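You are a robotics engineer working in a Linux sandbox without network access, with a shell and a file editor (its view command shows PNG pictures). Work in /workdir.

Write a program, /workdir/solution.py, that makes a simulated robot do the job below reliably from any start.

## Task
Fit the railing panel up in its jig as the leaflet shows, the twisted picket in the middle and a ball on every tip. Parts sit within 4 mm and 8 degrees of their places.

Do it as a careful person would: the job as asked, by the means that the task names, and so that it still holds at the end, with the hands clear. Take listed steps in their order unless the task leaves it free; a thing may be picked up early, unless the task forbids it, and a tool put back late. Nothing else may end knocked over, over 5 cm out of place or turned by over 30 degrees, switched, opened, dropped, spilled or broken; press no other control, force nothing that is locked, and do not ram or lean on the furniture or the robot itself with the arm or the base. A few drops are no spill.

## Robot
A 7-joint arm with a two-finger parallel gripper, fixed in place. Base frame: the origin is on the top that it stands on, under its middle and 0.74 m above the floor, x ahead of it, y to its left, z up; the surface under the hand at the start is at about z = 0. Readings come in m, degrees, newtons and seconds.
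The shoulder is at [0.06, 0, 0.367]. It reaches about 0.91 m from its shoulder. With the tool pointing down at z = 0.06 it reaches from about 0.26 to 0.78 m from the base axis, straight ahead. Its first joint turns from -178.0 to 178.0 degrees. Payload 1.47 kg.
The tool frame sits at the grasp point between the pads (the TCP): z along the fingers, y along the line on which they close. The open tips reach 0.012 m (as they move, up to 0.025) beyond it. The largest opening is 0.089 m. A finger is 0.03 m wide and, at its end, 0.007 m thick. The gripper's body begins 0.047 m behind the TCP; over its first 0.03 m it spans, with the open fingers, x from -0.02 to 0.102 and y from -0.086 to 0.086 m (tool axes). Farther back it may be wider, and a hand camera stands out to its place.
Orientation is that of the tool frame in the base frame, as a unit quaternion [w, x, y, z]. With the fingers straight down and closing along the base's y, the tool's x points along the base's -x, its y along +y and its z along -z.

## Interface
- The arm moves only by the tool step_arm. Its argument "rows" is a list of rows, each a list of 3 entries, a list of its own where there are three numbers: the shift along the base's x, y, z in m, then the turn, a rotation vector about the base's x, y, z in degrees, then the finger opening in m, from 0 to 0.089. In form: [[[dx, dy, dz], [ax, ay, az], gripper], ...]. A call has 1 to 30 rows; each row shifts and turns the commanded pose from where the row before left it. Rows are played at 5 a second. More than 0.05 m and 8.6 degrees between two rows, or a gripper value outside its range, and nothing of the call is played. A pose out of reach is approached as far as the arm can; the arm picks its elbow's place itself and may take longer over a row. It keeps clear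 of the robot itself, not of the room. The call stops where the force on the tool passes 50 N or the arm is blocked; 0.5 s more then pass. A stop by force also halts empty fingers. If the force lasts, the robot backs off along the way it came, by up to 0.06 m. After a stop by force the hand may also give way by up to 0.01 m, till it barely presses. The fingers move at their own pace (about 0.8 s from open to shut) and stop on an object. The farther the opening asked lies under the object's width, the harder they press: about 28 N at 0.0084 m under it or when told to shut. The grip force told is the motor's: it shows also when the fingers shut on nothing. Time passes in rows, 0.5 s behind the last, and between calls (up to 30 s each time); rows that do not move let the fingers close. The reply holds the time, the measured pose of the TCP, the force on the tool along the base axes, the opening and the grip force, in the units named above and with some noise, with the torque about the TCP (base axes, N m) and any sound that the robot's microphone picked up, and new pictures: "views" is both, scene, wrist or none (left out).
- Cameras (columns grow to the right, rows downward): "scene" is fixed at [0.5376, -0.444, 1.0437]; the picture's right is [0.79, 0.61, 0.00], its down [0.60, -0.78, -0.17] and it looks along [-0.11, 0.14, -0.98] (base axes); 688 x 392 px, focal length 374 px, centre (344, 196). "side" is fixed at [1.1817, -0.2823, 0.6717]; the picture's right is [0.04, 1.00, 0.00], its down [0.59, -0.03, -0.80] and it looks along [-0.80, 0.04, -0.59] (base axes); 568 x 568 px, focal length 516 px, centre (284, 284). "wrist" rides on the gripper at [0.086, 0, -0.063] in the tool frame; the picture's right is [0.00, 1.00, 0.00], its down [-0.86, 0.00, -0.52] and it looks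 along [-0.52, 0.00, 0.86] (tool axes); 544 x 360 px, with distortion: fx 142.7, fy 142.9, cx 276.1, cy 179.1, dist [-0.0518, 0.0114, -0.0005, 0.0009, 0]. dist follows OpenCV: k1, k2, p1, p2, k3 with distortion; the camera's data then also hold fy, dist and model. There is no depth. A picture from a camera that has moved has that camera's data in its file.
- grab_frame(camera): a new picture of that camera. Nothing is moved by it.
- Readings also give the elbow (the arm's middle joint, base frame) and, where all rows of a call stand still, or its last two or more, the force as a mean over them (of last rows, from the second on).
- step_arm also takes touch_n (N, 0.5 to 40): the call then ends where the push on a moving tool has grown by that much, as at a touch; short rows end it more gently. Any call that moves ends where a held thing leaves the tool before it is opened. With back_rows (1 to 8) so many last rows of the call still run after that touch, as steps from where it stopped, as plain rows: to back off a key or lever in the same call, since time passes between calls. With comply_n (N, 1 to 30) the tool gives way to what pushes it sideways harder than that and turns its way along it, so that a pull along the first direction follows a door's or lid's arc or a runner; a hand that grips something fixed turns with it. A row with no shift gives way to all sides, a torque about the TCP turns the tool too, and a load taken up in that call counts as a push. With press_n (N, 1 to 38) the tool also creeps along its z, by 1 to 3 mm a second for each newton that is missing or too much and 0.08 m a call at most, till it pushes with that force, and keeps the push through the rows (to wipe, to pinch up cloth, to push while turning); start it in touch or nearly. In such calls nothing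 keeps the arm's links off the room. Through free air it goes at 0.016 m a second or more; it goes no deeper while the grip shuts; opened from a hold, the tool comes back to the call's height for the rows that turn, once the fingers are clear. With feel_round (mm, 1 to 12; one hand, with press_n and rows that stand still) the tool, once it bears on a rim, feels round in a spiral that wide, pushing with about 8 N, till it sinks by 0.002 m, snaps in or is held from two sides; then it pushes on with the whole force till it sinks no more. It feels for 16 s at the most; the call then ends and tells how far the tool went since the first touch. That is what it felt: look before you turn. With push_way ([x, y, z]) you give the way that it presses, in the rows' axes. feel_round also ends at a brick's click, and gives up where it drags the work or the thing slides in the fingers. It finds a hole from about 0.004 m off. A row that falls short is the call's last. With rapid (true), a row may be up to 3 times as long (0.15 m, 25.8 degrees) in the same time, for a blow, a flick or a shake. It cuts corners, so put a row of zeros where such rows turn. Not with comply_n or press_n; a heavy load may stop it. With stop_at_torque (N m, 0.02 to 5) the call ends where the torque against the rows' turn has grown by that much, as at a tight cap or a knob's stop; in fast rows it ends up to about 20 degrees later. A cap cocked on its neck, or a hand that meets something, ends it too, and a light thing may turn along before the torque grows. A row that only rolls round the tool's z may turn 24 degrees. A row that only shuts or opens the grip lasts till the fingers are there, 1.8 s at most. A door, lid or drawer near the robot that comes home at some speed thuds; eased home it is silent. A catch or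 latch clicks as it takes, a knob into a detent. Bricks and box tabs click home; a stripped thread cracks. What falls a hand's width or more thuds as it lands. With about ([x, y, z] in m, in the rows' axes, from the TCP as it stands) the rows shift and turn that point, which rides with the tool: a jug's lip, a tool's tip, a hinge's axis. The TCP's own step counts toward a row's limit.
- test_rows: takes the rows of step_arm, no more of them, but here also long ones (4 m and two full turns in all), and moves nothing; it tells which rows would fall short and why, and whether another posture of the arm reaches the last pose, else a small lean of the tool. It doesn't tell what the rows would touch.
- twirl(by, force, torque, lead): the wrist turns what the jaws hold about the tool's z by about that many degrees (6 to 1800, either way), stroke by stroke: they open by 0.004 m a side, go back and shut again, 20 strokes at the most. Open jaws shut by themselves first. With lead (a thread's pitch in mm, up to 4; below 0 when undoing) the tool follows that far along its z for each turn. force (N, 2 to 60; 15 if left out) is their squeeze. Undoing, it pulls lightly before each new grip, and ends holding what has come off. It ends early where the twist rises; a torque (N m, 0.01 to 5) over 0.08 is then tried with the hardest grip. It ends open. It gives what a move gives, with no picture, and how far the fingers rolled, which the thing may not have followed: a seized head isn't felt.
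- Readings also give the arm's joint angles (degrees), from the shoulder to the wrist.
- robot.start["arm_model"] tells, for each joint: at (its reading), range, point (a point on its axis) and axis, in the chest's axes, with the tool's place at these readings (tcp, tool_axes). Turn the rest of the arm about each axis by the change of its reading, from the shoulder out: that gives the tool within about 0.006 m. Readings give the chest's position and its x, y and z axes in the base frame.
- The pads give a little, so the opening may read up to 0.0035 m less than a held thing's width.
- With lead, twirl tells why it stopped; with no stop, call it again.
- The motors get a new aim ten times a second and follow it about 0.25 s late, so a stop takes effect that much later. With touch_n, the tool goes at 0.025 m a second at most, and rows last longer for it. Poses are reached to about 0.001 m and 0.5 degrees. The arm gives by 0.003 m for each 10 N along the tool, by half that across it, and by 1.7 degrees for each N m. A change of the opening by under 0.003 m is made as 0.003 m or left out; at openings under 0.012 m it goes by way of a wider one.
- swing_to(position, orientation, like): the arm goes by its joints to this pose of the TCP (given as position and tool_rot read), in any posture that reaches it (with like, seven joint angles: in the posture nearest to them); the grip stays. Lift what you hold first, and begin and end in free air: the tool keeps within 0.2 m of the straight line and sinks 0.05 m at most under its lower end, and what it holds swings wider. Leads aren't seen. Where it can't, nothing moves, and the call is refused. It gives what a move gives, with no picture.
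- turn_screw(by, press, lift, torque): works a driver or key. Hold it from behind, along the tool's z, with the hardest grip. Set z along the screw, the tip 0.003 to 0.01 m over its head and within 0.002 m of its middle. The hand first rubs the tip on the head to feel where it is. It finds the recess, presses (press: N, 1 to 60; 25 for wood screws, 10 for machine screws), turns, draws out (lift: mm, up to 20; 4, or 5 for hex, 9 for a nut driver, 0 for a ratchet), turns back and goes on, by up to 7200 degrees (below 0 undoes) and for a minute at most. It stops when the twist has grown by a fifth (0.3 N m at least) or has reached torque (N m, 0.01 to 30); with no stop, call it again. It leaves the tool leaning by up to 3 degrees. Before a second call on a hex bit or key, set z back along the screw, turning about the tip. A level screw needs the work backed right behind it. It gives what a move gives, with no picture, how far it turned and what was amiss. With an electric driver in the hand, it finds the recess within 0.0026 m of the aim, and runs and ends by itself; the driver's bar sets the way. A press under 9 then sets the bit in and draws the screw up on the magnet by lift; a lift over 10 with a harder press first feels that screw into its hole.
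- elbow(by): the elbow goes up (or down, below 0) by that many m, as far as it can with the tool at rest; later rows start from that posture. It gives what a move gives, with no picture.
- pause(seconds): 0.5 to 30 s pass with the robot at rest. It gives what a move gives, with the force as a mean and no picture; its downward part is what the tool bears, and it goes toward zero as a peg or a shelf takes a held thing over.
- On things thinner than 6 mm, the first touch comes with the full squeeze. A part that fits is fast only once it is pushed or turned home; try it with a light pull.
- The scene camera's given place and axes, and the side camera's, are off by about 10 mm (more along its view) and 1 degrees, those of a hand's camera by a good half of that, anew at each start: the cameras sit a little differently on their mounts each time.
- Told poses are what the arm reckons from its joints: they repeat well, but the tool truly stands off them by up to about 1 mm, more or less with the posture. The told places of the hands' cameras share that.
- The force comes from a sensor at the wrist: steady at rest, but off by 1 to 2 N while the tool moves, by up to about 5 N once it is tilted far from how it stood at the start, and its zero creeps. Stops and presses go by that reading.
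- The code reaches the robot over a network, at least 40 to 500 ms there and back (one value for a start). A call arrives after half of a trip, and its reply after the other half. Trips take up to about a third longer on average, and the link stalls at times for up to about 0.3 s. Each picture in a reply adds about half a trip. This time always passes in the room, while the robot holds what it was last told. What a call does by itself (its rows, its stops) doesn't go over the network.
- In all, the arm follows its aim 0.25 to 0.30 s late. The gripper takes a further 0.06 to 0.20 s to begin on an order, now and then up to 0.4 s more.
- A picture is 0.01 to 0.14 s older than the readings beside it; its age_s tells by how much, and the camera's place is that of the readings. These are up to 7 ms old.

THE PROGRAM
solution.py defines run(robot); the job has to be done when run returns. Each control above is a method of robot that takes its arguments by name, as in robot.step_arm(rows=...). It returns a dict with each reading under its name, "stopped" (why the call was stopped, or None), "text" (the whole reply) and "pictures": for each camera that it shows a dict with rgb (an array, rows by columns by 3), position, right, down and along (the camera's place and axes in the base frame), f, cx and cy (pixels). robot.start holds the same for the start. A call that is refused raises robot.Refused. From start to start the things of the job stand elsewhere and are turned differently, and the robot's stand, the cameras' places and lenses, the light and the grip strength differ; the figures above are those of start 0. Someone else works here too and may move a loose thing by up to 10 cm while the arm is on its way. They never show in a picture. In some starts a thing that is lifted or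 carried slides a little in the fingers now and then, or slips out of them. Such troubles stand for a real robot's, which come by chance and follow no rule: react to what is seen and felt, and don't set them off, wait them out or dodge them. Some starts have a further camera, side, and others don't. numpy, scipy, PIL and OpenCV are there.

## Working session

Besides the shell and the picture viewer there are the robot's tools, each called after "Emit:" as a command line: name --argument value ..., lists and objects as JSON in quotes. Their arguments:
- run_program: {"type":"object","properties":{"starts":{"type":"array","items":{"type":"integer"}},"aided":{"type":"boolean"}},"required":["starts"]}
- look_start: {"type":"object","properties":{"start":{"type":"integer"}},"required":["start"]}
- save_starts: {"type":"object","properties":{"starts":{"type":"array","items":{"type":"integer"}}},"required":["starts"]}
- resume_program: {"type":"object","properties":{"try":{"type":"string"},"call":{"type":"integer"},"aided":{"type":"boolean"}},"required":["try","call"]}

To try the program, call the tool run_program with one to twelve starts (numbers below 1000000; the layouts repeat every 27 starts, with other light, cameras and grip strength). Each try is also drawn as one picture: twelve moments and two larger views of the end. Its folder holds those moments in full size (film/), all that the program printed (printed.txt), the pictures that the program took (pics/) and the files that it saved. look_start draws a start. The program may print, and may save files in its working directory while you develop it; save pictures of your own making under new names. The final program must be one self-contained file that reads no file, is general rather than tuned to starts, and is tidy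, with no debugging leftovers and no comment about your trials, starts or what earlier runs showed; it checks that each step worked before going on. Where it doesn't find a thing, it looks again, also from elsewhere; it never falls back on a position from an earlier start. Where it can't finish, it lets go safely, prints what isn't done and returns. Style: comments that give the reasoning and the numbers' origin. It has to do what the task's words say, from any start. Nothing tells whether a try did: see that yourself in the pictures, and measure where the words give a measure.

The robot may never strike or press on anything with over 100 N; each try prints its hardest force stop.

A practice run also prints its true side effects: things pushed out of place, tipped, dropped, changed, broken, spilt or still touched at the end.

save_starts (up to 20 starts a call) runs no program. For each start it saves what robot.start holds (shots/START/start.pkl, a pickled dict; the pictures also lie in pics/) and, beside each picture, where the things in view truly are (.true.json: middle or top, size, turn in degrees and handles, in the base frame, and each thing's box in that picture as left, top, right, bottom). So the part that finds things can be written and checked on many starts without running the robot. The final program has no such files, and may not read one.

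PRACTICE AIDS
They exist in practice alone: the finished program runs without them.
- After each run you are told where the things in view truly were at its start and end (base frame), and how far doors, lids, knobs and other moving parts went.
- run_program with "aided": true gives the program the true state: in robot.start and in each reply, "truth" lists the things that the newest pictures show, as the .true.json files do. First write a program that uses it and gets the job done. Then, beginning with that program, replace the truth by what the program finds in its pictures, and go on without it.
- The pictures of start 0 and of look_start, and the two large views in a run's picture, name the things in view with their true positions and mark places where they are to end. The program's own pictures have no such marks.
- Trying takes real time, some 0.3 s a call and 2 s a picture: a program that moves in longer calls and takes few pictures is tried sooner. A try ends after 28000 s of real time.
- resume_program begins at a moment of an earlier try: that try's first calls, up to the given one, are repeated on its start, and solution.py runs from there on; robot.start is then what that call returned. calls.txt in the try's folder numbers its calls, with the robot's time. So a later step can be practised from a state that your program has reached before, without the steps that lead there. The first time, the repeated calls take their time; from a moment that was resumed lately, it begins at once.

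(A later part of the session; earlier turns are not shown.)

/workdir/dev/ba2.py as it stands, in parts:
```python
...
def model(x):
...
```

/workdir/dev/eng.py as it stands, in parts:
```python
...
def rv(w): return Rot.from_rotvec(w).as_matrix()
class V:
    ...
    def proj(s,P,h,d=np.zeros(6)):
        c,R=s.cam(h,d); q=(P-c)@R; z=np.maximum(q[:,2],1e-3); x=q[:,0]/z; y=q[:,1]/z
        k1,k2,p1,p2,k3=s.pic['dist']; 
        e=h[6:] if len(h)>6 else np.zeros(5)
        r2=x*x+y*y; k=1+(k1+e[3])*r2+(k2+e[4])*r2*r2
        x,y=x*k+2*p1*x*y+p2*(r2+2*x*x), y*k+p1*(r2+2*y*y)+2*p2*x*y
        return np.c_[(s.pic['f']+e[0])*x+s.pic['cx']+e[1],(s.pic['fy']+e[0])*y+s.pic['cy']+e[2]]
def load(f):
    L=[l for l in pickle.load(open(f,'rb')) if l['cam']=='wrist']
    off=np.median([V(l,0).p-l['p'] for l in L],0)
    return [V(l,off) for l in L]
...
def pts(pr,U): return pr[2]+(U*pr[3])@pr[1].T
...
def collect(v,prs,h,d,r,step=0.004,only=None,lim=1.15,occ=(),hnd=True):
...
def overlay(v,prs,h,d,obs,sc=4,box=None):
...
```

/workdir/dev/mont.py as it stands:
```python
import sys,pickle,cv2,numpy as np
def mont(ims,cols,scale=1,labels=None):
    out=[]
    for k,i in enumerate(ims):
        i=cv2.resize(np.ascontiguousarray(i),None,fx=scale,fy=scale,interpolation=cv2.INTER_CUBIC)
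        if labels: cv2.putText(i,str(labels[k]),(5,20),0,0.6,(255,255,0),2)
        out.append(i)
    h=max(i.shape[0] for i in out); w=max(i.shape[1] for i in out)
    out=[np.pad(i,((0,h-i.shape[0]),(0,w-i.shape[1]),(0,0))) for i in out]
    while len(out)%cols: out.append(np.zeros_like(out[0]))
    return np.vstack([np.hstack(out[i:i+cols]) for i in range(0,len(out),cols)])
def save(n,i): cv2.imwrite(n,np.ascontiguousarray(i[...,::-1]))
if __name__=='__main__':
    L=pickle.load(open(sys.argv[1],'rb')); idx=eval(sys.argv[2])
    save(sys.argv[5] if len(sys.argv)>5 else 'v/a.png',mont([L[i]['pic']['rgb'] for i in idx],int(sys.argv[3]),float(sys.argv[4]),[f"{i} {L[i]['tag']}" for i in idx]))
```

View /workdir/v/a.png

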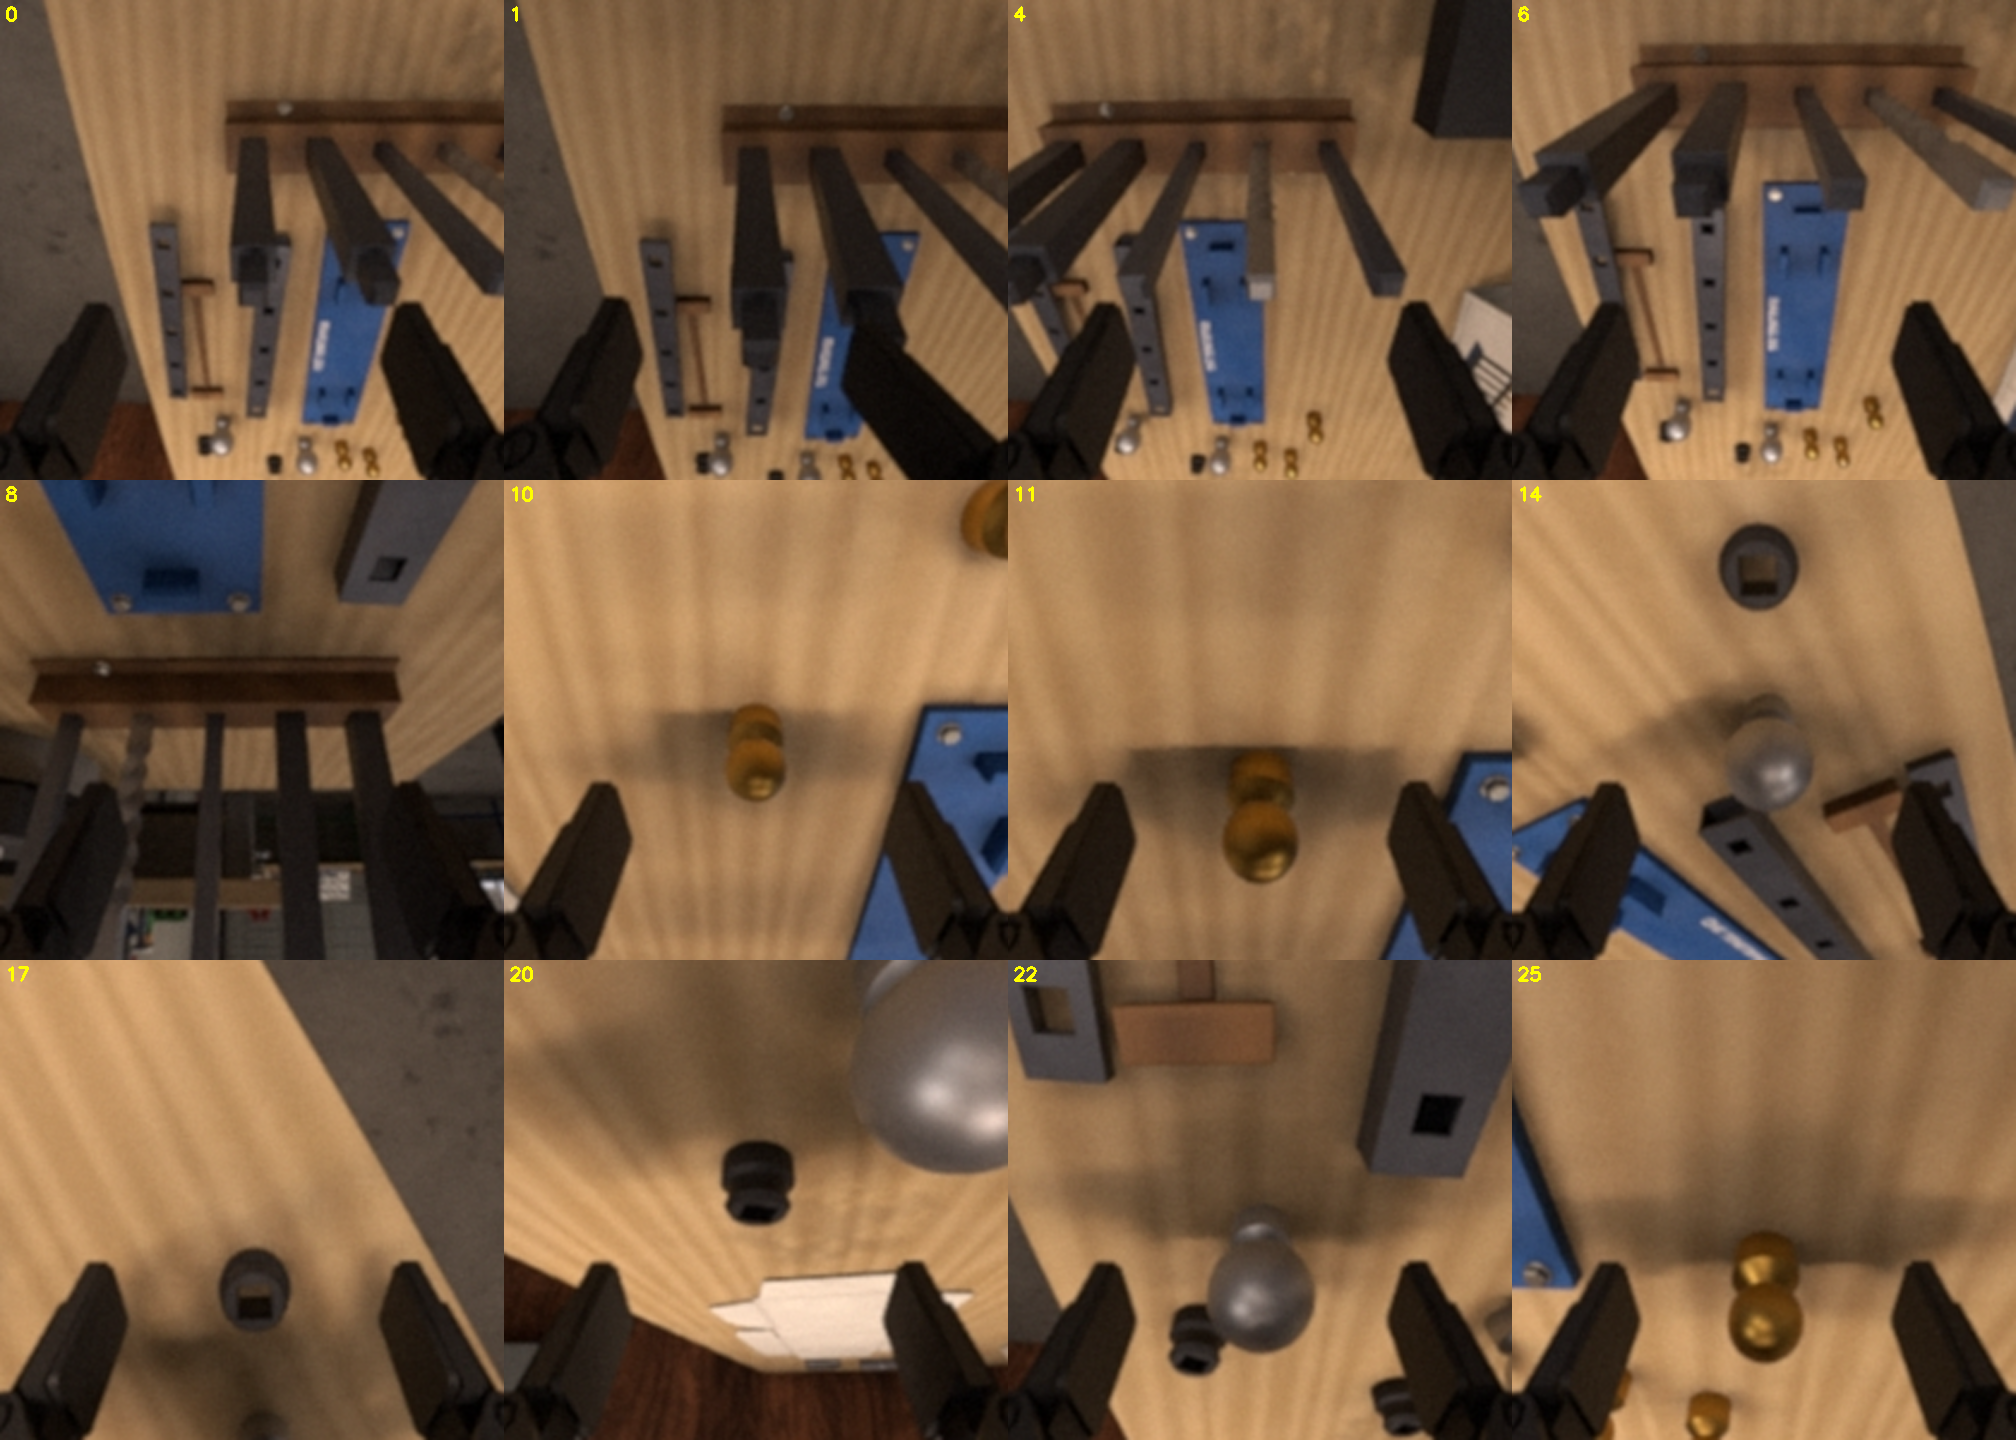

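```bash
cd /workdir/dev; cat > gfit.py <<'E'
from eng import *
H=pickle.load(open('/workdir/dev/ba2.pkl','rb'))[1]
def gfit(Vs,P0,model,rs=(4,3,2,1.5,1.5),step=0.002,h=H,sil=False,dsig=3,fixed=(),hnd=True):
    names=list(P0); x=np.array([P0[n] for n in names],float); nx=len(x); D=np.zeros((len(Vs),6)); xi=x.copy()
    md=lambda x: model(dict(zip(names,x))); fx=np.array([n in fixed for n in names])
    for r in rs:
        pr=md(x); obs=[collect(v,pr,h,d,r,step=step,lim=1.0,hnd=hnd) for v,d in zip(Vs,D)]; x0=x.copy()
        def res(z):
            pr=md(z[:nx]); out=[]
            for v,d,ob in zip(Vs,z[nx:].reshape(-1,3),obs):
                if not ob: continue
                P=np.vstack([pts(pr[o[0]],o[1]) for o in ob]); m,n,w,S=[np.concatenate([o[i] for o in ob]) for i in(2,3,4,5)]
                out.append(((v.proj(P,h,np.r_[d*1e-3,0,0,0])-m)*n).sum(1)*w*((S>0) if sil else 1))
            o=np.concatenate(out); res.m=np.median(np.abs(o[o!=0])); o=np.sign(o)*np.sqrt(2*0.2*(np.sqrt(o*o+0.04)-0.2))
            return np.r_[o,(z[:nx]-x0)*0.05,(z[:nx]-xi)*fx*100,z[nx:]*dsig]
        z=least_squares(res,np.r_[x,D[:,:3].ravel()*1e3],max_nfev=10).x; x=z[:nx]; D[:,:3]=z[nx:].reshape(-1,3)*1e-3
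    print(round(res.m,3),{n:round(float(a),2) for n,a in zip(names,x)})
    pr=md(x); ims=[]
    for v,d,ob in zip(Vs,D,obs):
        uv=np.vstack([o[2] for o in ob]); c=((uv.min(0)+uv.max(0))/2).astype(int); w=int(max(np.ptp(uv,axis=0))/2+6)
        im=overlay(v,pr,h,d,ob,8,(max(0,c[0]-w),max(0,c[1]-w),c[0]+w,c[1]+w)); ims.append(cv2.resize(im,(400,400),interpolation=cv2.INTER_AREA))
    return ims
def B(R,o,c,h,k='box'): return (k,R,np.array(o)*1e-3+R@np.array(c)*1e-3,np.array(h)*1e-3)
I=np.eye(3)
E
cat > f1.py <<'E'
from gfit import *
Vs=load('/workdir/runs/008_start0/log.pkl')
def fin(p):
    o=[p['x'],p['y'],0]
    return [B(I,o,[0,0,p['ch']/2],[p['cr'],p['cr'],p['ch']/2],'cyl'),B(I,o,[0,0,p['z']],[p['r']]*3,'ball')]
ims=gfit([Vs[i] for i in(9,10,11,24,25)],dict(x=598,y=-151,cr=12,ch=18,z=29.5,r=11.5),fin,sil=True)[1:]
V4=load('/workdir/runs/004_start0/log.pkl')
ims+=gfit([Vs[i] for i in(13,14,21,22)]+[V4[9]],dict(x=605,y=-421,cr=12,ch=16,z=34,r=18),fin,sil=True)[1:4]
ims+=gfit([V4[i] for i in(7,9,10)]+[Vs[19],Vs[20]],dict(x=668,y=-294,cr=12,ch=16,z=34,r=18),fin,sil=True)[:3]
def post(p):
    out=[]
    for k,y in enumerate(['y0','y1']):
        o=[p['x'],p[y],0]; out+=[B(I,o,[0,0,(p['sh']+30)/2],[p['w']/2,p['w']/2,(p['sh']-30)/2]),B(I,o,[0,0,(p['sh']+p['top'])/2],[p['t']/2,p['t']/2,(p['top']-p['sh'])/2])]
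    for y in['y2','y4']: out.append(B(I,[p['x'],p[y],0],[0,0,(p['pt']+30)/2],[p['pw']/2,p['pw']/2,(p['pt']-30)/2]))
    out.append(B(I,[p['x'],-274,0],[0,0,p['rh']/2],[p['rw']/2,p['rl']/2,p['rh']/2]))
    out.append(B(I,[p['x'],-274,0],[0,0,p['fh']/2],[p['fw']/2,p['rl']/2,p['fh']/2]))
    return out
ims+=gfit([Vs[i] for i in(0,3,4,5,6,7,8)],dict(x=170,y0=-374,y1=-324,y2=-274,y4=-174,sh=170,top=188,w=20,t=12,pt=184,pw=12,rh=30,rw=36,rl=250,fh=4,fw=56),post,step=0.003)[::3]
def shoe(p):
    o=[p['x'],p['y'],0]; R=rv([0,0,np.radians(p['yaw'])])
    return [B(R,o,[0,0,p['h1']/2],[p['r1'],p['r1'],p['h1']/2],'cyl'),B(R,o,[0,0,(p['h1']+p['h2'])/2],[p['r2'],p['r2'],(p['h2']-p['h1'])/2],'cyl'),B(R,o,[0,0,p['h2']-1],[p['s']/2,p['s']/2,1],'hole')]
ims+=gfit([Vs[i] for i in(13,14,16,17,22)],dict(x=667,y=-453,yaw=-28,h1=10,r1=14.5,r2=11.5,h2=23,s=13),shoe,step=0.001,rs=(2,2,1.5,1.5))[1:]
ims+=gfit([Vs[i] for i in(19,20)]+[V4[10],V4[11]],dict(x=735,y=-341,yaw=-26,h1=10,r1=14.5,r2=11.5,h2=23,s=13),shoe,step=0.001,rs=(2,2,1.5,1.5))[1:3]
save('/workdir/v/a.png',mont(ims,5))
E
python3 f1.py
```

```text
0.16 {'x': 598.52, 'y': -150.85, 'cr': 11.75, 'ch': 12.27, 'z': 28.5, 'r': 11.62}
0.143 {'x': 604.93, 'y': -421.34, 'cr': 12.05, 'ch': 16.17, 'z': 33.77, 'r': 17.72}
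0.126 {'x': 667.76, 'y': -294.05, 'cr': 11.56, 'ch': 12.36, 'z': 34.51, 'r': 17.58}
0.143 {'x': 170.12, 'y0': -373.85, 'y1': -324.13, 'y2': -274.05, 'y4': -174.11, 'sh': 166.89, 'top': 184.96, 'w': 19.47, 't': 11.71, 'pt': 181.12, 'pw': 11.63, 'rh': 27.64, 'rw': 40.55, 'rl': 243.15, 'fh': 0.25, 'fw': 63.83}
0.195 {'x': 666.66, 'y': -452.73, 'yaw': -26.86, 'h1': 9.47, 'r1': 14.23, 'r2': 10.59, 'h2': 22.89, 's': 12.13}
0.295 {'x': 734.92, 'y': -340.78, 'yaw': -26.44, 'h1': 9.58, 'r1': 14.07, 'r2': 11.14, 'h2': 22.79, 's': 12.25}
```

View /workdir/v/a.png

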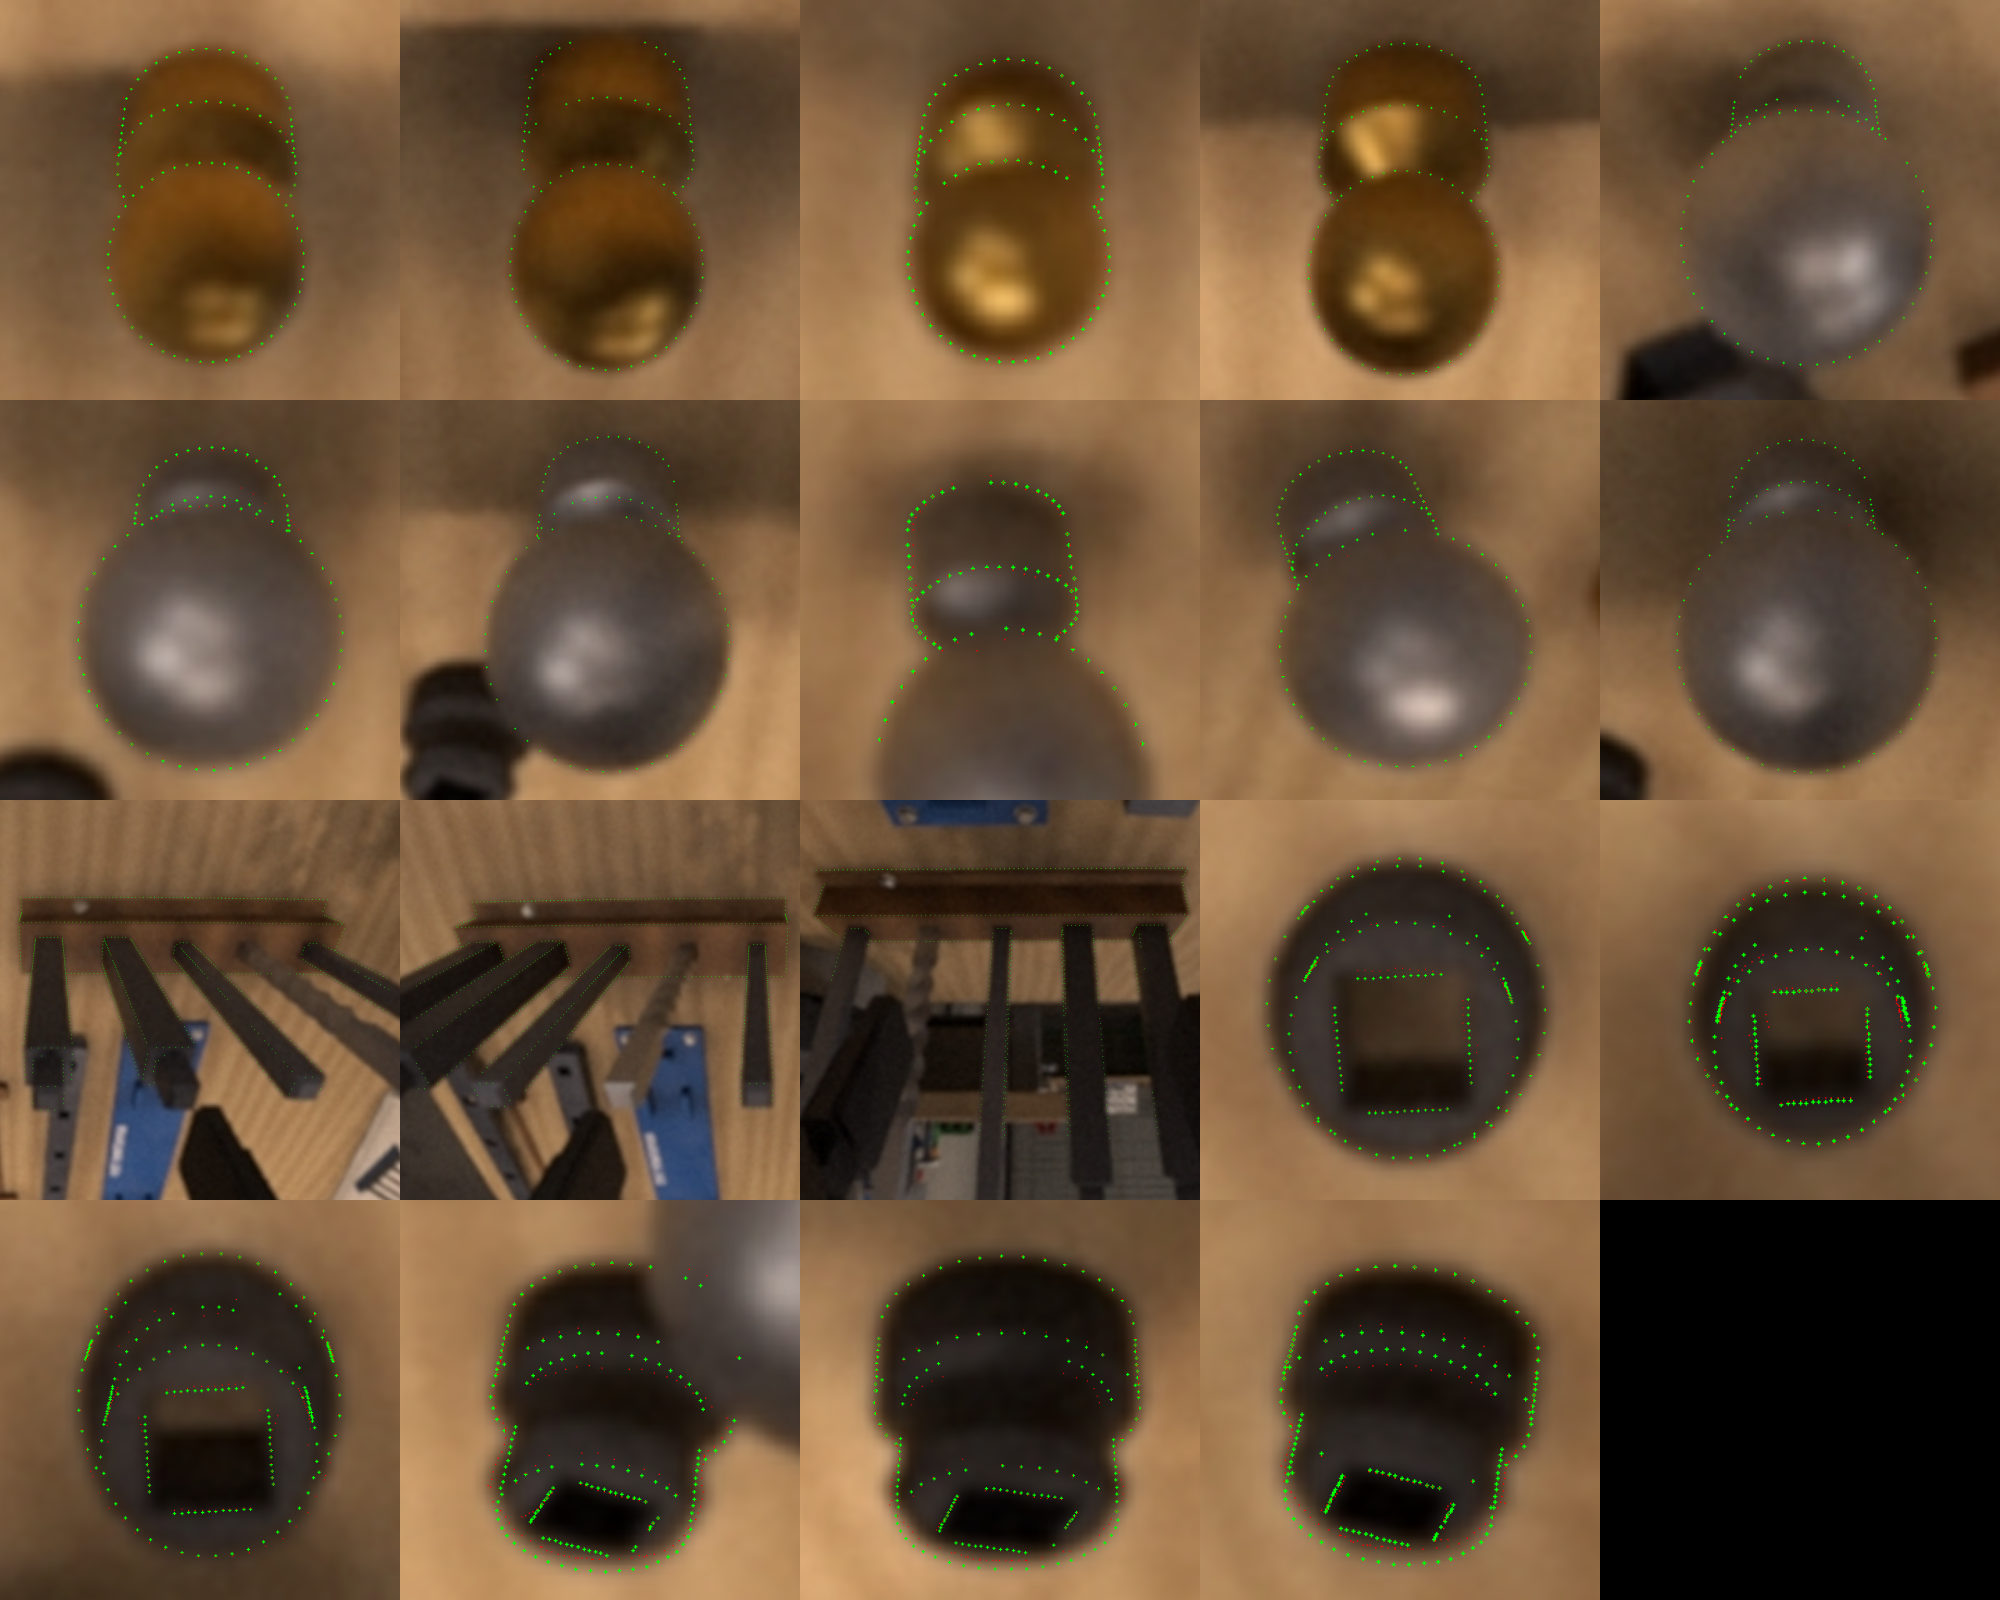

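```bash
cd /workdir; cat > dev/base.py <<'E'
import numpy as np, pickle
from scipy.spatial.transform import Rotation as Rot
np.set_printoptions(suppress=True,linewidth=170,precision=1)
DOWN=np.diag([-1.,1,-1])
def rv(x,y,z): return Rot.from_rotvec(np.radians([x,y,z])).as_matrix()
def q2R(q): return Rot.from_quat([q[1],q[2],q[3],q[0]]).as_matrix()
def ori(yaw,tilt=0): return rv(0,0,yaw)@rv(0,-tilt,0)@DOWN
class A:
    def __init__(s,robot):
        s.r=robot; s.take(robot.start); s.cp,s.cR=s.p,s.R; s.g=min(robot.start['grip_width'],0.089); s.log=[]
    def take(s,r):
        s.last=r; s.p=np.array(r['position']); s.R=q2R(r['tool_rot']); s.f=np.array(r['wrist_force']); s.w=r['grip_width']; return r
    def go(s,p=None,R=None,g=None,step=0.04,hold=0,quiet=False,**kw):
        p=s.cp if p is None else np.array(p,float); R=s.cR if R is None else R
        if g is not None: s.g=g
        d=p-s.cp; w=Rot.from_matrix(R@s.cR.T).as_rotvec(degrees=True)
        n=int(max(1,np.ceil(np.linalg.norm(d)/step),np.ceil(np.linalg.norm(w)/8)))
        rows=[[list(d/n),list(w/n),s.g]]*n+[[[0,0,0],[0,0,0],s.g]]*hold
        s.cp,s.cR=p,R
        while rows:
            r=s.take(s.r.step_arm(rows=rows[:30],**kw)); rows=rows[30:]
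            if r['stopped']:
                if not quiet: print('STOP',r['stopped'])
                s.cp,s.cR=s.p,s.R; break
        return r
    def shot(s,cam='wrist',tag=''):
        r=s.r.grab_frame(camera=cam)
        s.log.append(dict(tag=tag,cam=cam,pic=r['pictures'][cam],p=s.p,R=s.R,g=s.last['grip_width'],truth=r.get('truth')))
        return r
    def st(s,tag): print(tag,s.p*1000,'F',s.f,'T',s.last['wrist_torque'],'w',s.w,s.last['finger_force'],[l for l in s.last['text'].split('\n') if 'sound' in l or 'hear' in l])
    def dump(s,name='log.pkl'): pickle.dump(s.log,open(name,'wb'))
E
cat dev/base.py > solution.py; cat >> solution.py <<'E'
def run(robot):
    a=A(robot); R0=ori(0)
    a.go([0.43,-0.18,0.3],g=0); a.go([0.43,-0.18,0.04],hold=2); a.go([0.43,-0.18,0.01],step=0.002,touch_n=2); a.st('table')
    a.go([0.43,-0.18,0.26],R0); a.go([0.17,-0.274,0.26]); a.go([0.17,-0.274,0.22],hold=2);a.go([0.17,-0.274,0.19],step=0.002,touch_n=2); a.st('picket top')
    a.go([0.17,-0.274,0.23],R0); a.go([0.17,-0.374,0.23],hold=2);a.go([0.17,-0.374,0.19],step=0.002,touch_n=2); a.st('post top')
    a.go([0.17,-0.374,0.26],R0); a.go([0.4187,-0.3627,0.26],ori(-3.75),g=0.055); a.go([0.4187,-0.3627,0.027],hold=2); a.st('at tube')
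    a.go(g=0.02,hold=3); a.st('grip'); a.go([0.4187,-0.3627,0.08],hold=2); a.st('lift')
    a.go([0.43,-0.264,0.08],R0); a.go([0.43,-0.264,0.056],hold=2); a.shot(); a.go([0.43,-0.264,0.028],step=0.003,touch_n=3); a.st('placed')
    a.go(g=0.055,hold=2); a.go([0.43,-0.264,0.12],R0,hold=2); a.shot(); a.go([0.43,-0.264,0.26]); a.go([0.17,-0.274,0.26],g=0.035); a.go([0.17,-0.274,0.17],hold=2); a.st('at picket')
    a.go(g=0.0,hold=3); a.st('grip'); a.shot(); a.go([0.17,-0.274,0.21],step=0.01,hold=2); a.st('lift'); a.go([0.17,-0.274,0.24]); a.go([0.365,-0.2,0.24],hold=2); a.shot()
    for dx,dy in [(0,0),(0,1),(0,2),(0,3),(0,4),(0,-1),(0,-2),(0,-3),(1,0),(2,0),(3,0),(-1,0),(-2,0),(-3,0)]:
        q=np.array([0.365+dx/1000,-0.264+dy/1000,0.197])
        a.go(q+[0,0,0.003],R0); a.go(q,hold=2); a.go(q-[0,0,0.015],step=0.002,touch_n=3,quiet=True); a.st(f'{dx},{dy}')
        a.go([*a.cp[:2],0.2],step=0.01)
    a.go([0.365,-0.264,0.2],R0,hold=2); a.shot(); a.go([0.365,-0.264,0.16],step=0.002,touch_n=5); a.st('in'); a.shot()
    a.go(g=0.035,hold=3); a.go([0.365,-0.264,0.24],hold=2); a.shot(); a.shot('side')
    a.dump()
E
```

```text
(no output)
```

Emit:
run_program --starts '[0]'

```text
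start 0: the program ran to its end; ended at 139 s after 95 calls; force stops 0; side effects: none; picture: runs/009_start0/film.png
truly, at the start (base frame, m): punched tube rail middle [0.419, -0.363, 0.01], turned -4.0 degrees; punched flat rail middle [0.392, -0.468, 0.013], turned -5.0 degrees; end post middle [0.17, -0.374, 0.098], turned 0.0 degrees; end post middle [0.17, -0.324, 0.098], turned 0.0 degrees; plain picket middle [0.17, -0.274, 0.094], turned 0.0 degrees; twisted picket middle [0.17, -0.224, 0.094], turned 0.0 degrees; plain picket middle [0.17, -0.174, 0.094], turned 0.0 degrees; cast picket shoe middle [0.667, -0.453, 0.012], turned -28.0 degrees; cast picket shoe middle [0.735, -0.341, 0.012], turned -26.0 degrees; large ball finial middle [0.668, -0.294, 0.026], turned 10.0 degrees; small ball finial middle [0.598, -0.151, 0.02], turned 35.0 degrees; small ball finial middle [0.684, -0.232, 0.02], turned 11.0 degrees; small ball finial middle [0.711, -0.182, 0.02], turned 14.0 degrees; large ball finial middle [0.605, -0.421, 0.026], turned 6.0 degrees
truly, at the end (base frame, m): punched tube rail middle [0.43, -0.264, 0.018], turned 0.0 degrees; punched flat rail middle [0.392, -0.468, 0.013], turned -5.0 degrees; end post middle [0.17, -0.374, 0.098], turned 0.0 degrees; end post middle [0.17, -0.324, 0.098], turned 0.0 degrees; plain picket middle [0.45, -0.264, 0.034], turned 87.0 degrees; twisted picket middle [0.17, -0.224, 0.094], turned 0.0 degrees; plain picket middle [0.17, -0.174, 0.094], turned 0.0 degrees; cast picket shoe middle [0.667, -0.453, 0.012], turned -28.0 degrees; cast picket shoe middle [0.735, -0.341, 0.012], turned -26.0 degrees; large ball finial middle [0.668, -0.294, 0.026], turned 10.0 degrees; small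 ball finial middle [0.598, -0.151, 0.02], turned 35.0 degrees; small ball finial middle [0.684, -0.232, 0.02], turned 11.0 degrees; small ball finial middle [0.711, -0.182, 0.02], turned 14.0 degrees; large ball finial middle [0.605, -0.421, 0.026], turned 6.0 degrees; leaflet middle [0.54, 0.12, 0.133], turned 7.0 degrees
 as far along as the tool got
picket top [ 170.4 -273.8  207.7] F [0.2 0.1 0.5] T [-0.01, 0.03, 0.01] w 0.0 22.4 []
STOP stopped in row 12: the force on the tool changed by as much as was asked; the commanded pose now lies on the row's line, as far along as the tool got
post top [ 169.8 -373.9  212.1] F [0.4 0.1 0.7] T [0.05, 0.11, 0.01] w 0.0 22.1 []
at tube [ 418.6 -362.4   26.9] F [ 0.2  0.3 -0.2] T [-0.05, 0.03, 0.0] w 0.0548 0.1 []
grip [ 418.5 -362.2   27. ] F [-0.6  0.8  0.7] T [0.0, -0.14, 0.03] w 0.03 28.0 []
lift [ 418.5 -362.3   80.3] F [ 0.4  0.  -4.5] T [0.0, 0.06, -0.01] w 0.03 27.7 []
STOP stopped in row 6: the force on the tool changed by as much as was asked; the commanded pose now lies on the row's line, as far along as the tool got
placed [ 429.3 -263.7   45.4] F [ 0.8 -0.2 -4.5] T [0.02, 0.07, 0.0] w 0.03 27.7 []
at picket [ 171.2 -275.1  170.1] F [ 0.  -0.1  0. ] T [0.0, 0.01, 0.01] w 0.0349 0.1 []
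grip [ 171.2 -275.   170.2] F [0.2 0.  0. ] T [0.0, 0.0, 0.01] w 0.012 27.6 []
lift [ 171.3 -274.8  210.4] F [ 0.2 -0.1 -2.2] T [0.01, 0.03, -0.01] w 0.012 27.2 []
0,0 [ 365.6 -263.7  181.6] F [ 0.1 -0.1 -2.2] T [0.02, 0.01, 0.0] w 0.012 28.2 []
0,1 [ 365.9 -262.6  181.8] F [ 0.  -0.4 -2.1] T [-0.01, -0.01, 0.0] w 0.012 27.6 []
0,2 [ 365.7 -262.5  180.7] F [ 0.1 -0.5 -2.2] T [0.03, 0.01, -0.01] w 0.012 28.1 []
0,3 [ 365.7 -262.2  181.2] F [ 0.  -0.8 -2.1] T [-0.06, 0.02, 0.0] w 0.012 27.8 []
0,4 [ 365.6 -261.1  180.8] F [ 0.6 -1.9 -1.5] T [-0.22, 0.04, 0.01] w 0.012 28.5 []
0,-1 [ 365.7 -265.5  194.3] F [ 0.  -0.2 -2. ] T [0.03, 0.0, -0.01] w 0.012 27.4 []
0,-2 [ 365.2 -266.5  194.6] F [ 0.3 -0.1 -2. ] T [0.02, 0.05, 0.0] w 0.012 28.6 []
0,-3 [ 365.  -266.5  194.3] F [ 0.  -0.2 -1.6] T [0.03, 0.01, 0.0] w 0.012 27.9 []
1,0 [ 366.2 -263.7  181.2] F [ 0.4  0.1 -2. ] T [0.13, -0.01, 0.0] w 0.012 28.1 []
2,0 [ 366.9 -263.5  181.5] F [ 0.3 -0.2 -2. ] T [0.04, 0.04, 0.02] w 0.012 28.1 []
3,0 [ 367.5 -263.9  192.1] F [ 0.4 -0.2 -2.2] T [0.03, 0.06, 0.0] w 0.012 28.3 []
-1,0 [ 363.8 -264.2  194.2] F [ 0.3 -0.3 -2.4] T [0.04, 0.05, -0.01] w 0.012 27.9 []
-2,0 [ 363.6 -263.7  194.4] F [ 0.  -0.2 -1.9] T [0.03, 0.0, 0.01] w 0.012 27.8 []
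-3,0 [ 361.7 -263.9  194.2] F [ 0.1 -0.2 -2. ] T [0.02, 0.02, 0.01] w 0.012 28.1 []
STOP stopped in row 6: the force on the tool changed by as much as was asked; the commanded pose now lies on the row's line, as far along as the tool got
in [ 364.6 -264.5  194.1] F [ 0.2 -0.2 -2.1] T [0.02, 0.03, 0.01] w 0.012 27.9 []
```

```bash
cd /workdir; head -5 runs/009_start0/printed.txt; cat runs/009_start0/calls.txt | sed -n 18,26p | cut -c1-250; python3 dev/mont.py runs/009_start0/log.pkl "[0,1,3,4,5,6]" 3 1.2 v/a.png
```

```text
STOP stopped in row 10: the force on the tool changed by as much as was asked; the commanded pose now lies on the row's line, as far along as the tool got
table [ 430.  -179.9   24.4] F [-0.3  0.   0.5] T [0.02, -0.01, 0.0] w 0.0 22.9 []
STOP stopped in row 8: the force on the tool changed by as much as was asked; the commanded pose now lies on the row's line, as far along as the tool got
picket top [ 170.4 -273.8  207.7] F [0.2 0.1 0.5] T [-0.01, 0.03, 0.01] w 0.0 22.4 []
STOP stopped in row 12: the force on the tool changed by as much as was asked; the commanded pose now lies on the row's line, as far along as the tool got
18 34.3 s grab_frame
19 36.3 s step_arm
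20 38.1 s step_arm
21 39.6 s step_arm
22 39.8 s grab_frame
23 41.5 s step_arm
24 44.5 s step_arm
25 46.4 s step_arm
26 48.3 s step_arm
```

View /workdir/v/a.png

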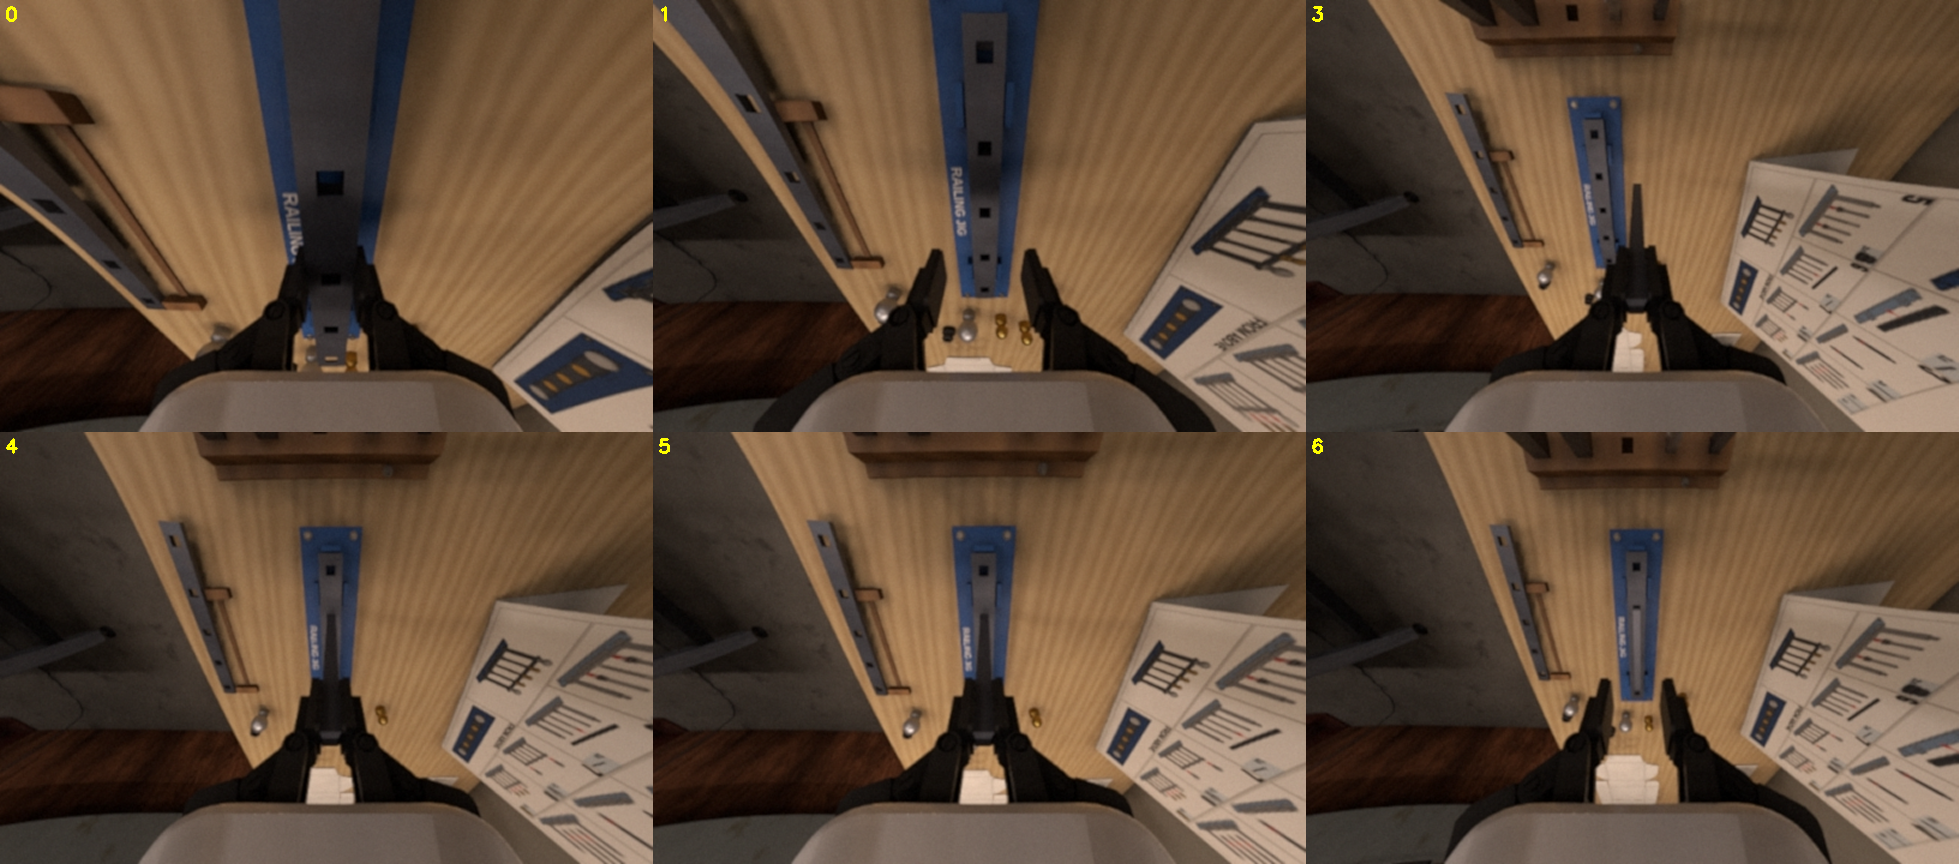

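```bash
cd /workdir; cat >> dev/base.py <<'E'
    def peck(s,q,depth,R=None,offs=None,n=4,need=0.006,tag=''):
        offs=offs or [(0,0),(1.5,0),(0,1.5),(-1.5,0),(0,-1.5),(1.5,1.5),(-1.5,1.5),(-1.5,-1.5),(1.5,-1.5),(3,0),(0,3),(-3,0),(0,-3)]
        for o in offs:
            p=np.array(q)+[o[0]/1000,o[1]/1000,0]
            s.go(p+[0,0,0.003],R,hold=2); s.go(p-[0,0,depth],step=0.002,touch_n=n,quiet=True); s.st(f'{tag} {o}')
            if s.p[2]<q[2]-need: return True
            s.go([*s.cp[:2],q[2]+0.003],R)
        return False
E
cat dev/base.py > solution.py; cat >> solution.py <<'E'
def run(robot):
    a=A(robot); R0=ori(0)
    a.go([0.4187,-0.3627,0.26],ori(-3.75),g=0.055); a.go([0.4187,-0.3627,0.026],hold=2)
    a.go(g=0.02,hold=3); a.shot(tag='tube0'); a.go([0.4187,-0.3627,0.08],hold=2); a.shot(tag='tube1')
    a.go([0.43,-0.264,0.08],R0); a.go([0.43,-0.264,0.056],hold=2); a.shot(tag='tube2'); a.go([0.43,-0.264,0.028],step=0.003,touch_n=6); a.st('placed'); a.shot(tag='tube3')
    a.go(g=0.055,hold=2); a.go([0.43,-0.264,0.26],R0)
    for y,x,foot in [(-0.374,0.56,0.008),(-0.324,0.30,0.008),(-0.274,0.495,0.004),(-0.224,0.43,0.004),(-0.174,0.365,0.004)]:
        a.go([0.17,y,0.26],R0,g=0.04); a.go([0.17,y,0.16],hold=3); a.go(g=0.0,hold=3); a.st('grip'); dx=a.p[0]-0.17
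        a.go([0.17,y,0.2],step=0.01); a.go([0.17,y,0.24]); a.go([0.23,-0.21,0.24]); a.go([x,-0.21,0.24],hold=2); a.shot(tag='bar'); a.go([x,-0.264,0.22])
        if not a.peck([x+dx,-0.264,0.16-foot+0.028],0.025,R0,tag='bar'): break
        a.go(g=0.04,hold=3); a.go([x,-0.264,0.26],hold=2); a.shot(tag='after')
    a.shot('side'); a.go([0.43,-0.264,0.26],ori(90)); a.shot(tag='row'); a.go([0.43,-0.22,0.24],hold=2); a.shot(tag='row');a.go([0.43,-0.264,0.26],ori(0))
    a.dump()
E
```

```text
(no output)
```

Emit:
run_program --starts '[0]'

```text
start 0: the program ran to its end; ended at 183 s after 123 calls; force stops 0; side effects: rl bar1 is still touched; picture: runs/010_start0/film.png
truly, at the start (base frame, m): punched tube rail middle [0.419, -0.363, 0.01], turned -4.0 degrees; punched flat rail middle [0.392, -0.468, 0.013], turned -5.0 degrees; end post middle [0.17, -0.374, 0.098], turned 0.0 degrees; end post middle [0.17, -0.324, 0.098], turned 0.0 degrees; plain picket middle [0.17, -0.274, 0.094], turned 0.0 degrees; twisted picket middle [0.17, -0.224, 0.094], turned 0.0 degrees; plain picket middle [0.17, -0.174, 0.094], turned 0.0 degrees; cast picket shoe middle [0.667, -0.453, 0.012], turned -28.0 degrees; cast picket shoe middle [0.735, -0.341, 0.012], turned -26.0 degrees; large ball finial middle [0.668, -0.294, 0.026], turned 10.0 degrees; small ball finial middle [0.598, -0.151, 0.02], turned 35.0 degrees; small ball finial middle [0.684, -0.232, 0.02], turned 11.0 degrees; small ball finial middle [0.711, -0.182, 0.02], turned 14.0 degrees; large ball finial middle [0.605, -0.421, 0.026], turned 6.0 degrees
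truly, at the end (base frame, m): punched tube rail middle [0.43, -0.264, 0.018], turned 0.0 degrees; punched flat rail middle [0.392, -0.468, 0.013], turned -5.0 degrees; end post middle [0.56, -0.266, 0.098], turned 0.0 degrees; end post middle [0.301, -0.267, 0.098], turned 0.0 degrees; plain picket middle [0.495, -0.265, 0.098], turned 0.0 degrees; twisted picket middle [0.433, -0.267, 0.098], turned 0.0 degrees; plain picket middle [0.424, -0.264, 0.187], turned 0.0 degrees; cast picket shoe middle [0.667, -0.453, 0.012], turned -28.0 degrees; cast picket shoe middle [0.735, -0.341, 0.012], turned -26.0 degrees; large ball finial middle [0.668, -0.294, 0.026], turned 10.0 degrees; small ball finial middle [0.598, -0.151, 0.02], turned 35.0 degrees; small ball finial middle [0.684, -0.232, 0.02], turned 11.0 degrees; small ball finial middle [0.711, -0.182, 0.02], turned 14.0 degrees; large ball finial middle [0.605, -0.421, 0.026], turned 6.0 degrees; leaflet middle [0.54, 0.12, 0.133], turned 7.0 degrees
STOP stopped in row 10: the force on the tool changed by as much as was asked; the commanded pose now lies on the row's line, as far along as the tool got
placed [ 430.5 -264.2   34.3] F [ 0.2  0.  -3.3] T [0.02, -0.07, 0.02] w 0.03 26.7 []
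grip [ 169.8 -373.9  159.9] F [0.1 0.2 0. ] T [-0.05, 0.03, -0.02] w 0.0199 28.1 []
bar (0, 0) [ 559.5 -263.8  163.8] F [ 0.   0.  -2.6] T [-0.01, 0.0, 0.0] w 0.0199 28.0 []
grip [ 169.9 -324.   160. ] F [-0.2  0.1  0. ] T [0.02, 0.03, 0.0] w 0.0199 27.8 []
bar (0, 0) [ 300.4 -264.3  160.3] F [ 0.2 -0.3 -3.3] T [0.08, 0.07, 0.0] w 0.0199 27.8 []
grip [ 169.9 -273.7  160.4] F [ 0.2 -0.1 -0.2] T [0.0, 0.03, 0.01] w 0.012 27.6 []
bar (0, 0) [ 495.1 -263.5  164.4] F [ 0.3 -0.2 -1.9] T [0.03, 0.0, -0.01] w 0.012 28.2 []
grip [ 170.7 -224.6  159.9] F [ 0.4 -0.5  0. ] T [0.03, 0.06, 0.01] w 0.016 27.6 []
bar (0, 0) [ 430.7 -264.7  164.1] F [ 0.  -0.4 -2.2] T [-0.02, 0.02, 0.0] w 0.016 28.1 []
STOP stopped in row 7: the arm was blocked (upper arm on something outside); the commanded pose is now the measured one
grip [ 170.1 -175.3  169.3] F [-0.1 -0.3 -0.2] T [0.02, 0.02, 0.01] w 0.012 28.1 []
bar (0, 0) [ 364.7 -265.1  193.5] F [ 0.5 -0.4 -2.2] T [0.05, 0.06, 0.0] w 0.012 28.1 []
bar (1.5, 0) [ 370.6 -266.4  192.4] F [ 0.3 -0.3 -2.3] T [0.04, 0.04, 0.01] w 0.012 28.2 []
bar (0, 1.5) [ 369.  -265.5  192.5] F [ 0.4 -0.4 -2.3] T [0.05, 0.05, 0.0] w 0.012 28.0 []
bar (-1.5, 0) [ 366.5 -266.2  192.1] F [ 0.2  0.4 -0.2] T [0.11, 0.11, 0.01] w 0.012 28.1 []
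bar (0, -1.5) [ 367.5 -267.8  191.8] F [ 0.3  0.1 -0.5] T [0.15, 0.06, 0.02] w 0.012 28.2 []
bar (1.5, 1.5) [ 369.3 -265.1  191.9] F [ 0.3 -0.4 -2.4] T [0.06, 0.03, 0.01] w 0.012 27.9 []
bar (-1.5, 1.5) [ 366.3 -264.3  191.5] F [0.4 0.2 0. ] T [0.19, 0.09, 0.01] w 0.012 28.2 []
bar (-1.5, -1.5) [ 366.8 -267.3  191.1] F [ 0.1  0.1 -0.6] T [0.13, 0.06, 0.01] w 0.012 28.3 []
bar (1.5, -1.5) [ 367.3 -266.2  191.2] F [ 0.3 -0.6 -2.4] T [0.08, 0.04, 0.0] w 0.012 28.0 []
bar (3, 0) [ 367.8 -264.3  190.9] F [ 0.4 -0.6 -2.2] T [0.08, 0.07, -0.01] w 0.012 27.9 []
bar (0, 3) [ 367.2 -262.7  190.9] F [ 0.3 -0.2 -2.5] T [0.03, 0.04, 0.01] w 0.012 27.5 []
bar (-3, 0) [ 362.8 -264.2  190.8] F [ 0.5 -0.3 -2.5] T [0.03, 0.07, 0.0] w 0.012 28.3 []
bar (0, -3) [ 364.9 -267.3  190.7] F [ 0.4 -0.4 -2.4] T [0.07, 0.06, 0.01] w 0.012 28.1 []
```

```bash
cd /workdir; python3 dev/mont.py runs/010_start0/log.pkl "[4,5,7,8,9,10,11,12,15]" 3 1.1 v/a.png; ls runs/010_start0/film
```

```text
00_0s.png
01_11s.png
02_33s.png
03_46s.png
04_64s.png
05_76s.png
06_92s.png
07_104s.png
08_125s.png
09_139s.png
10_165s.png
11_183s.png
```

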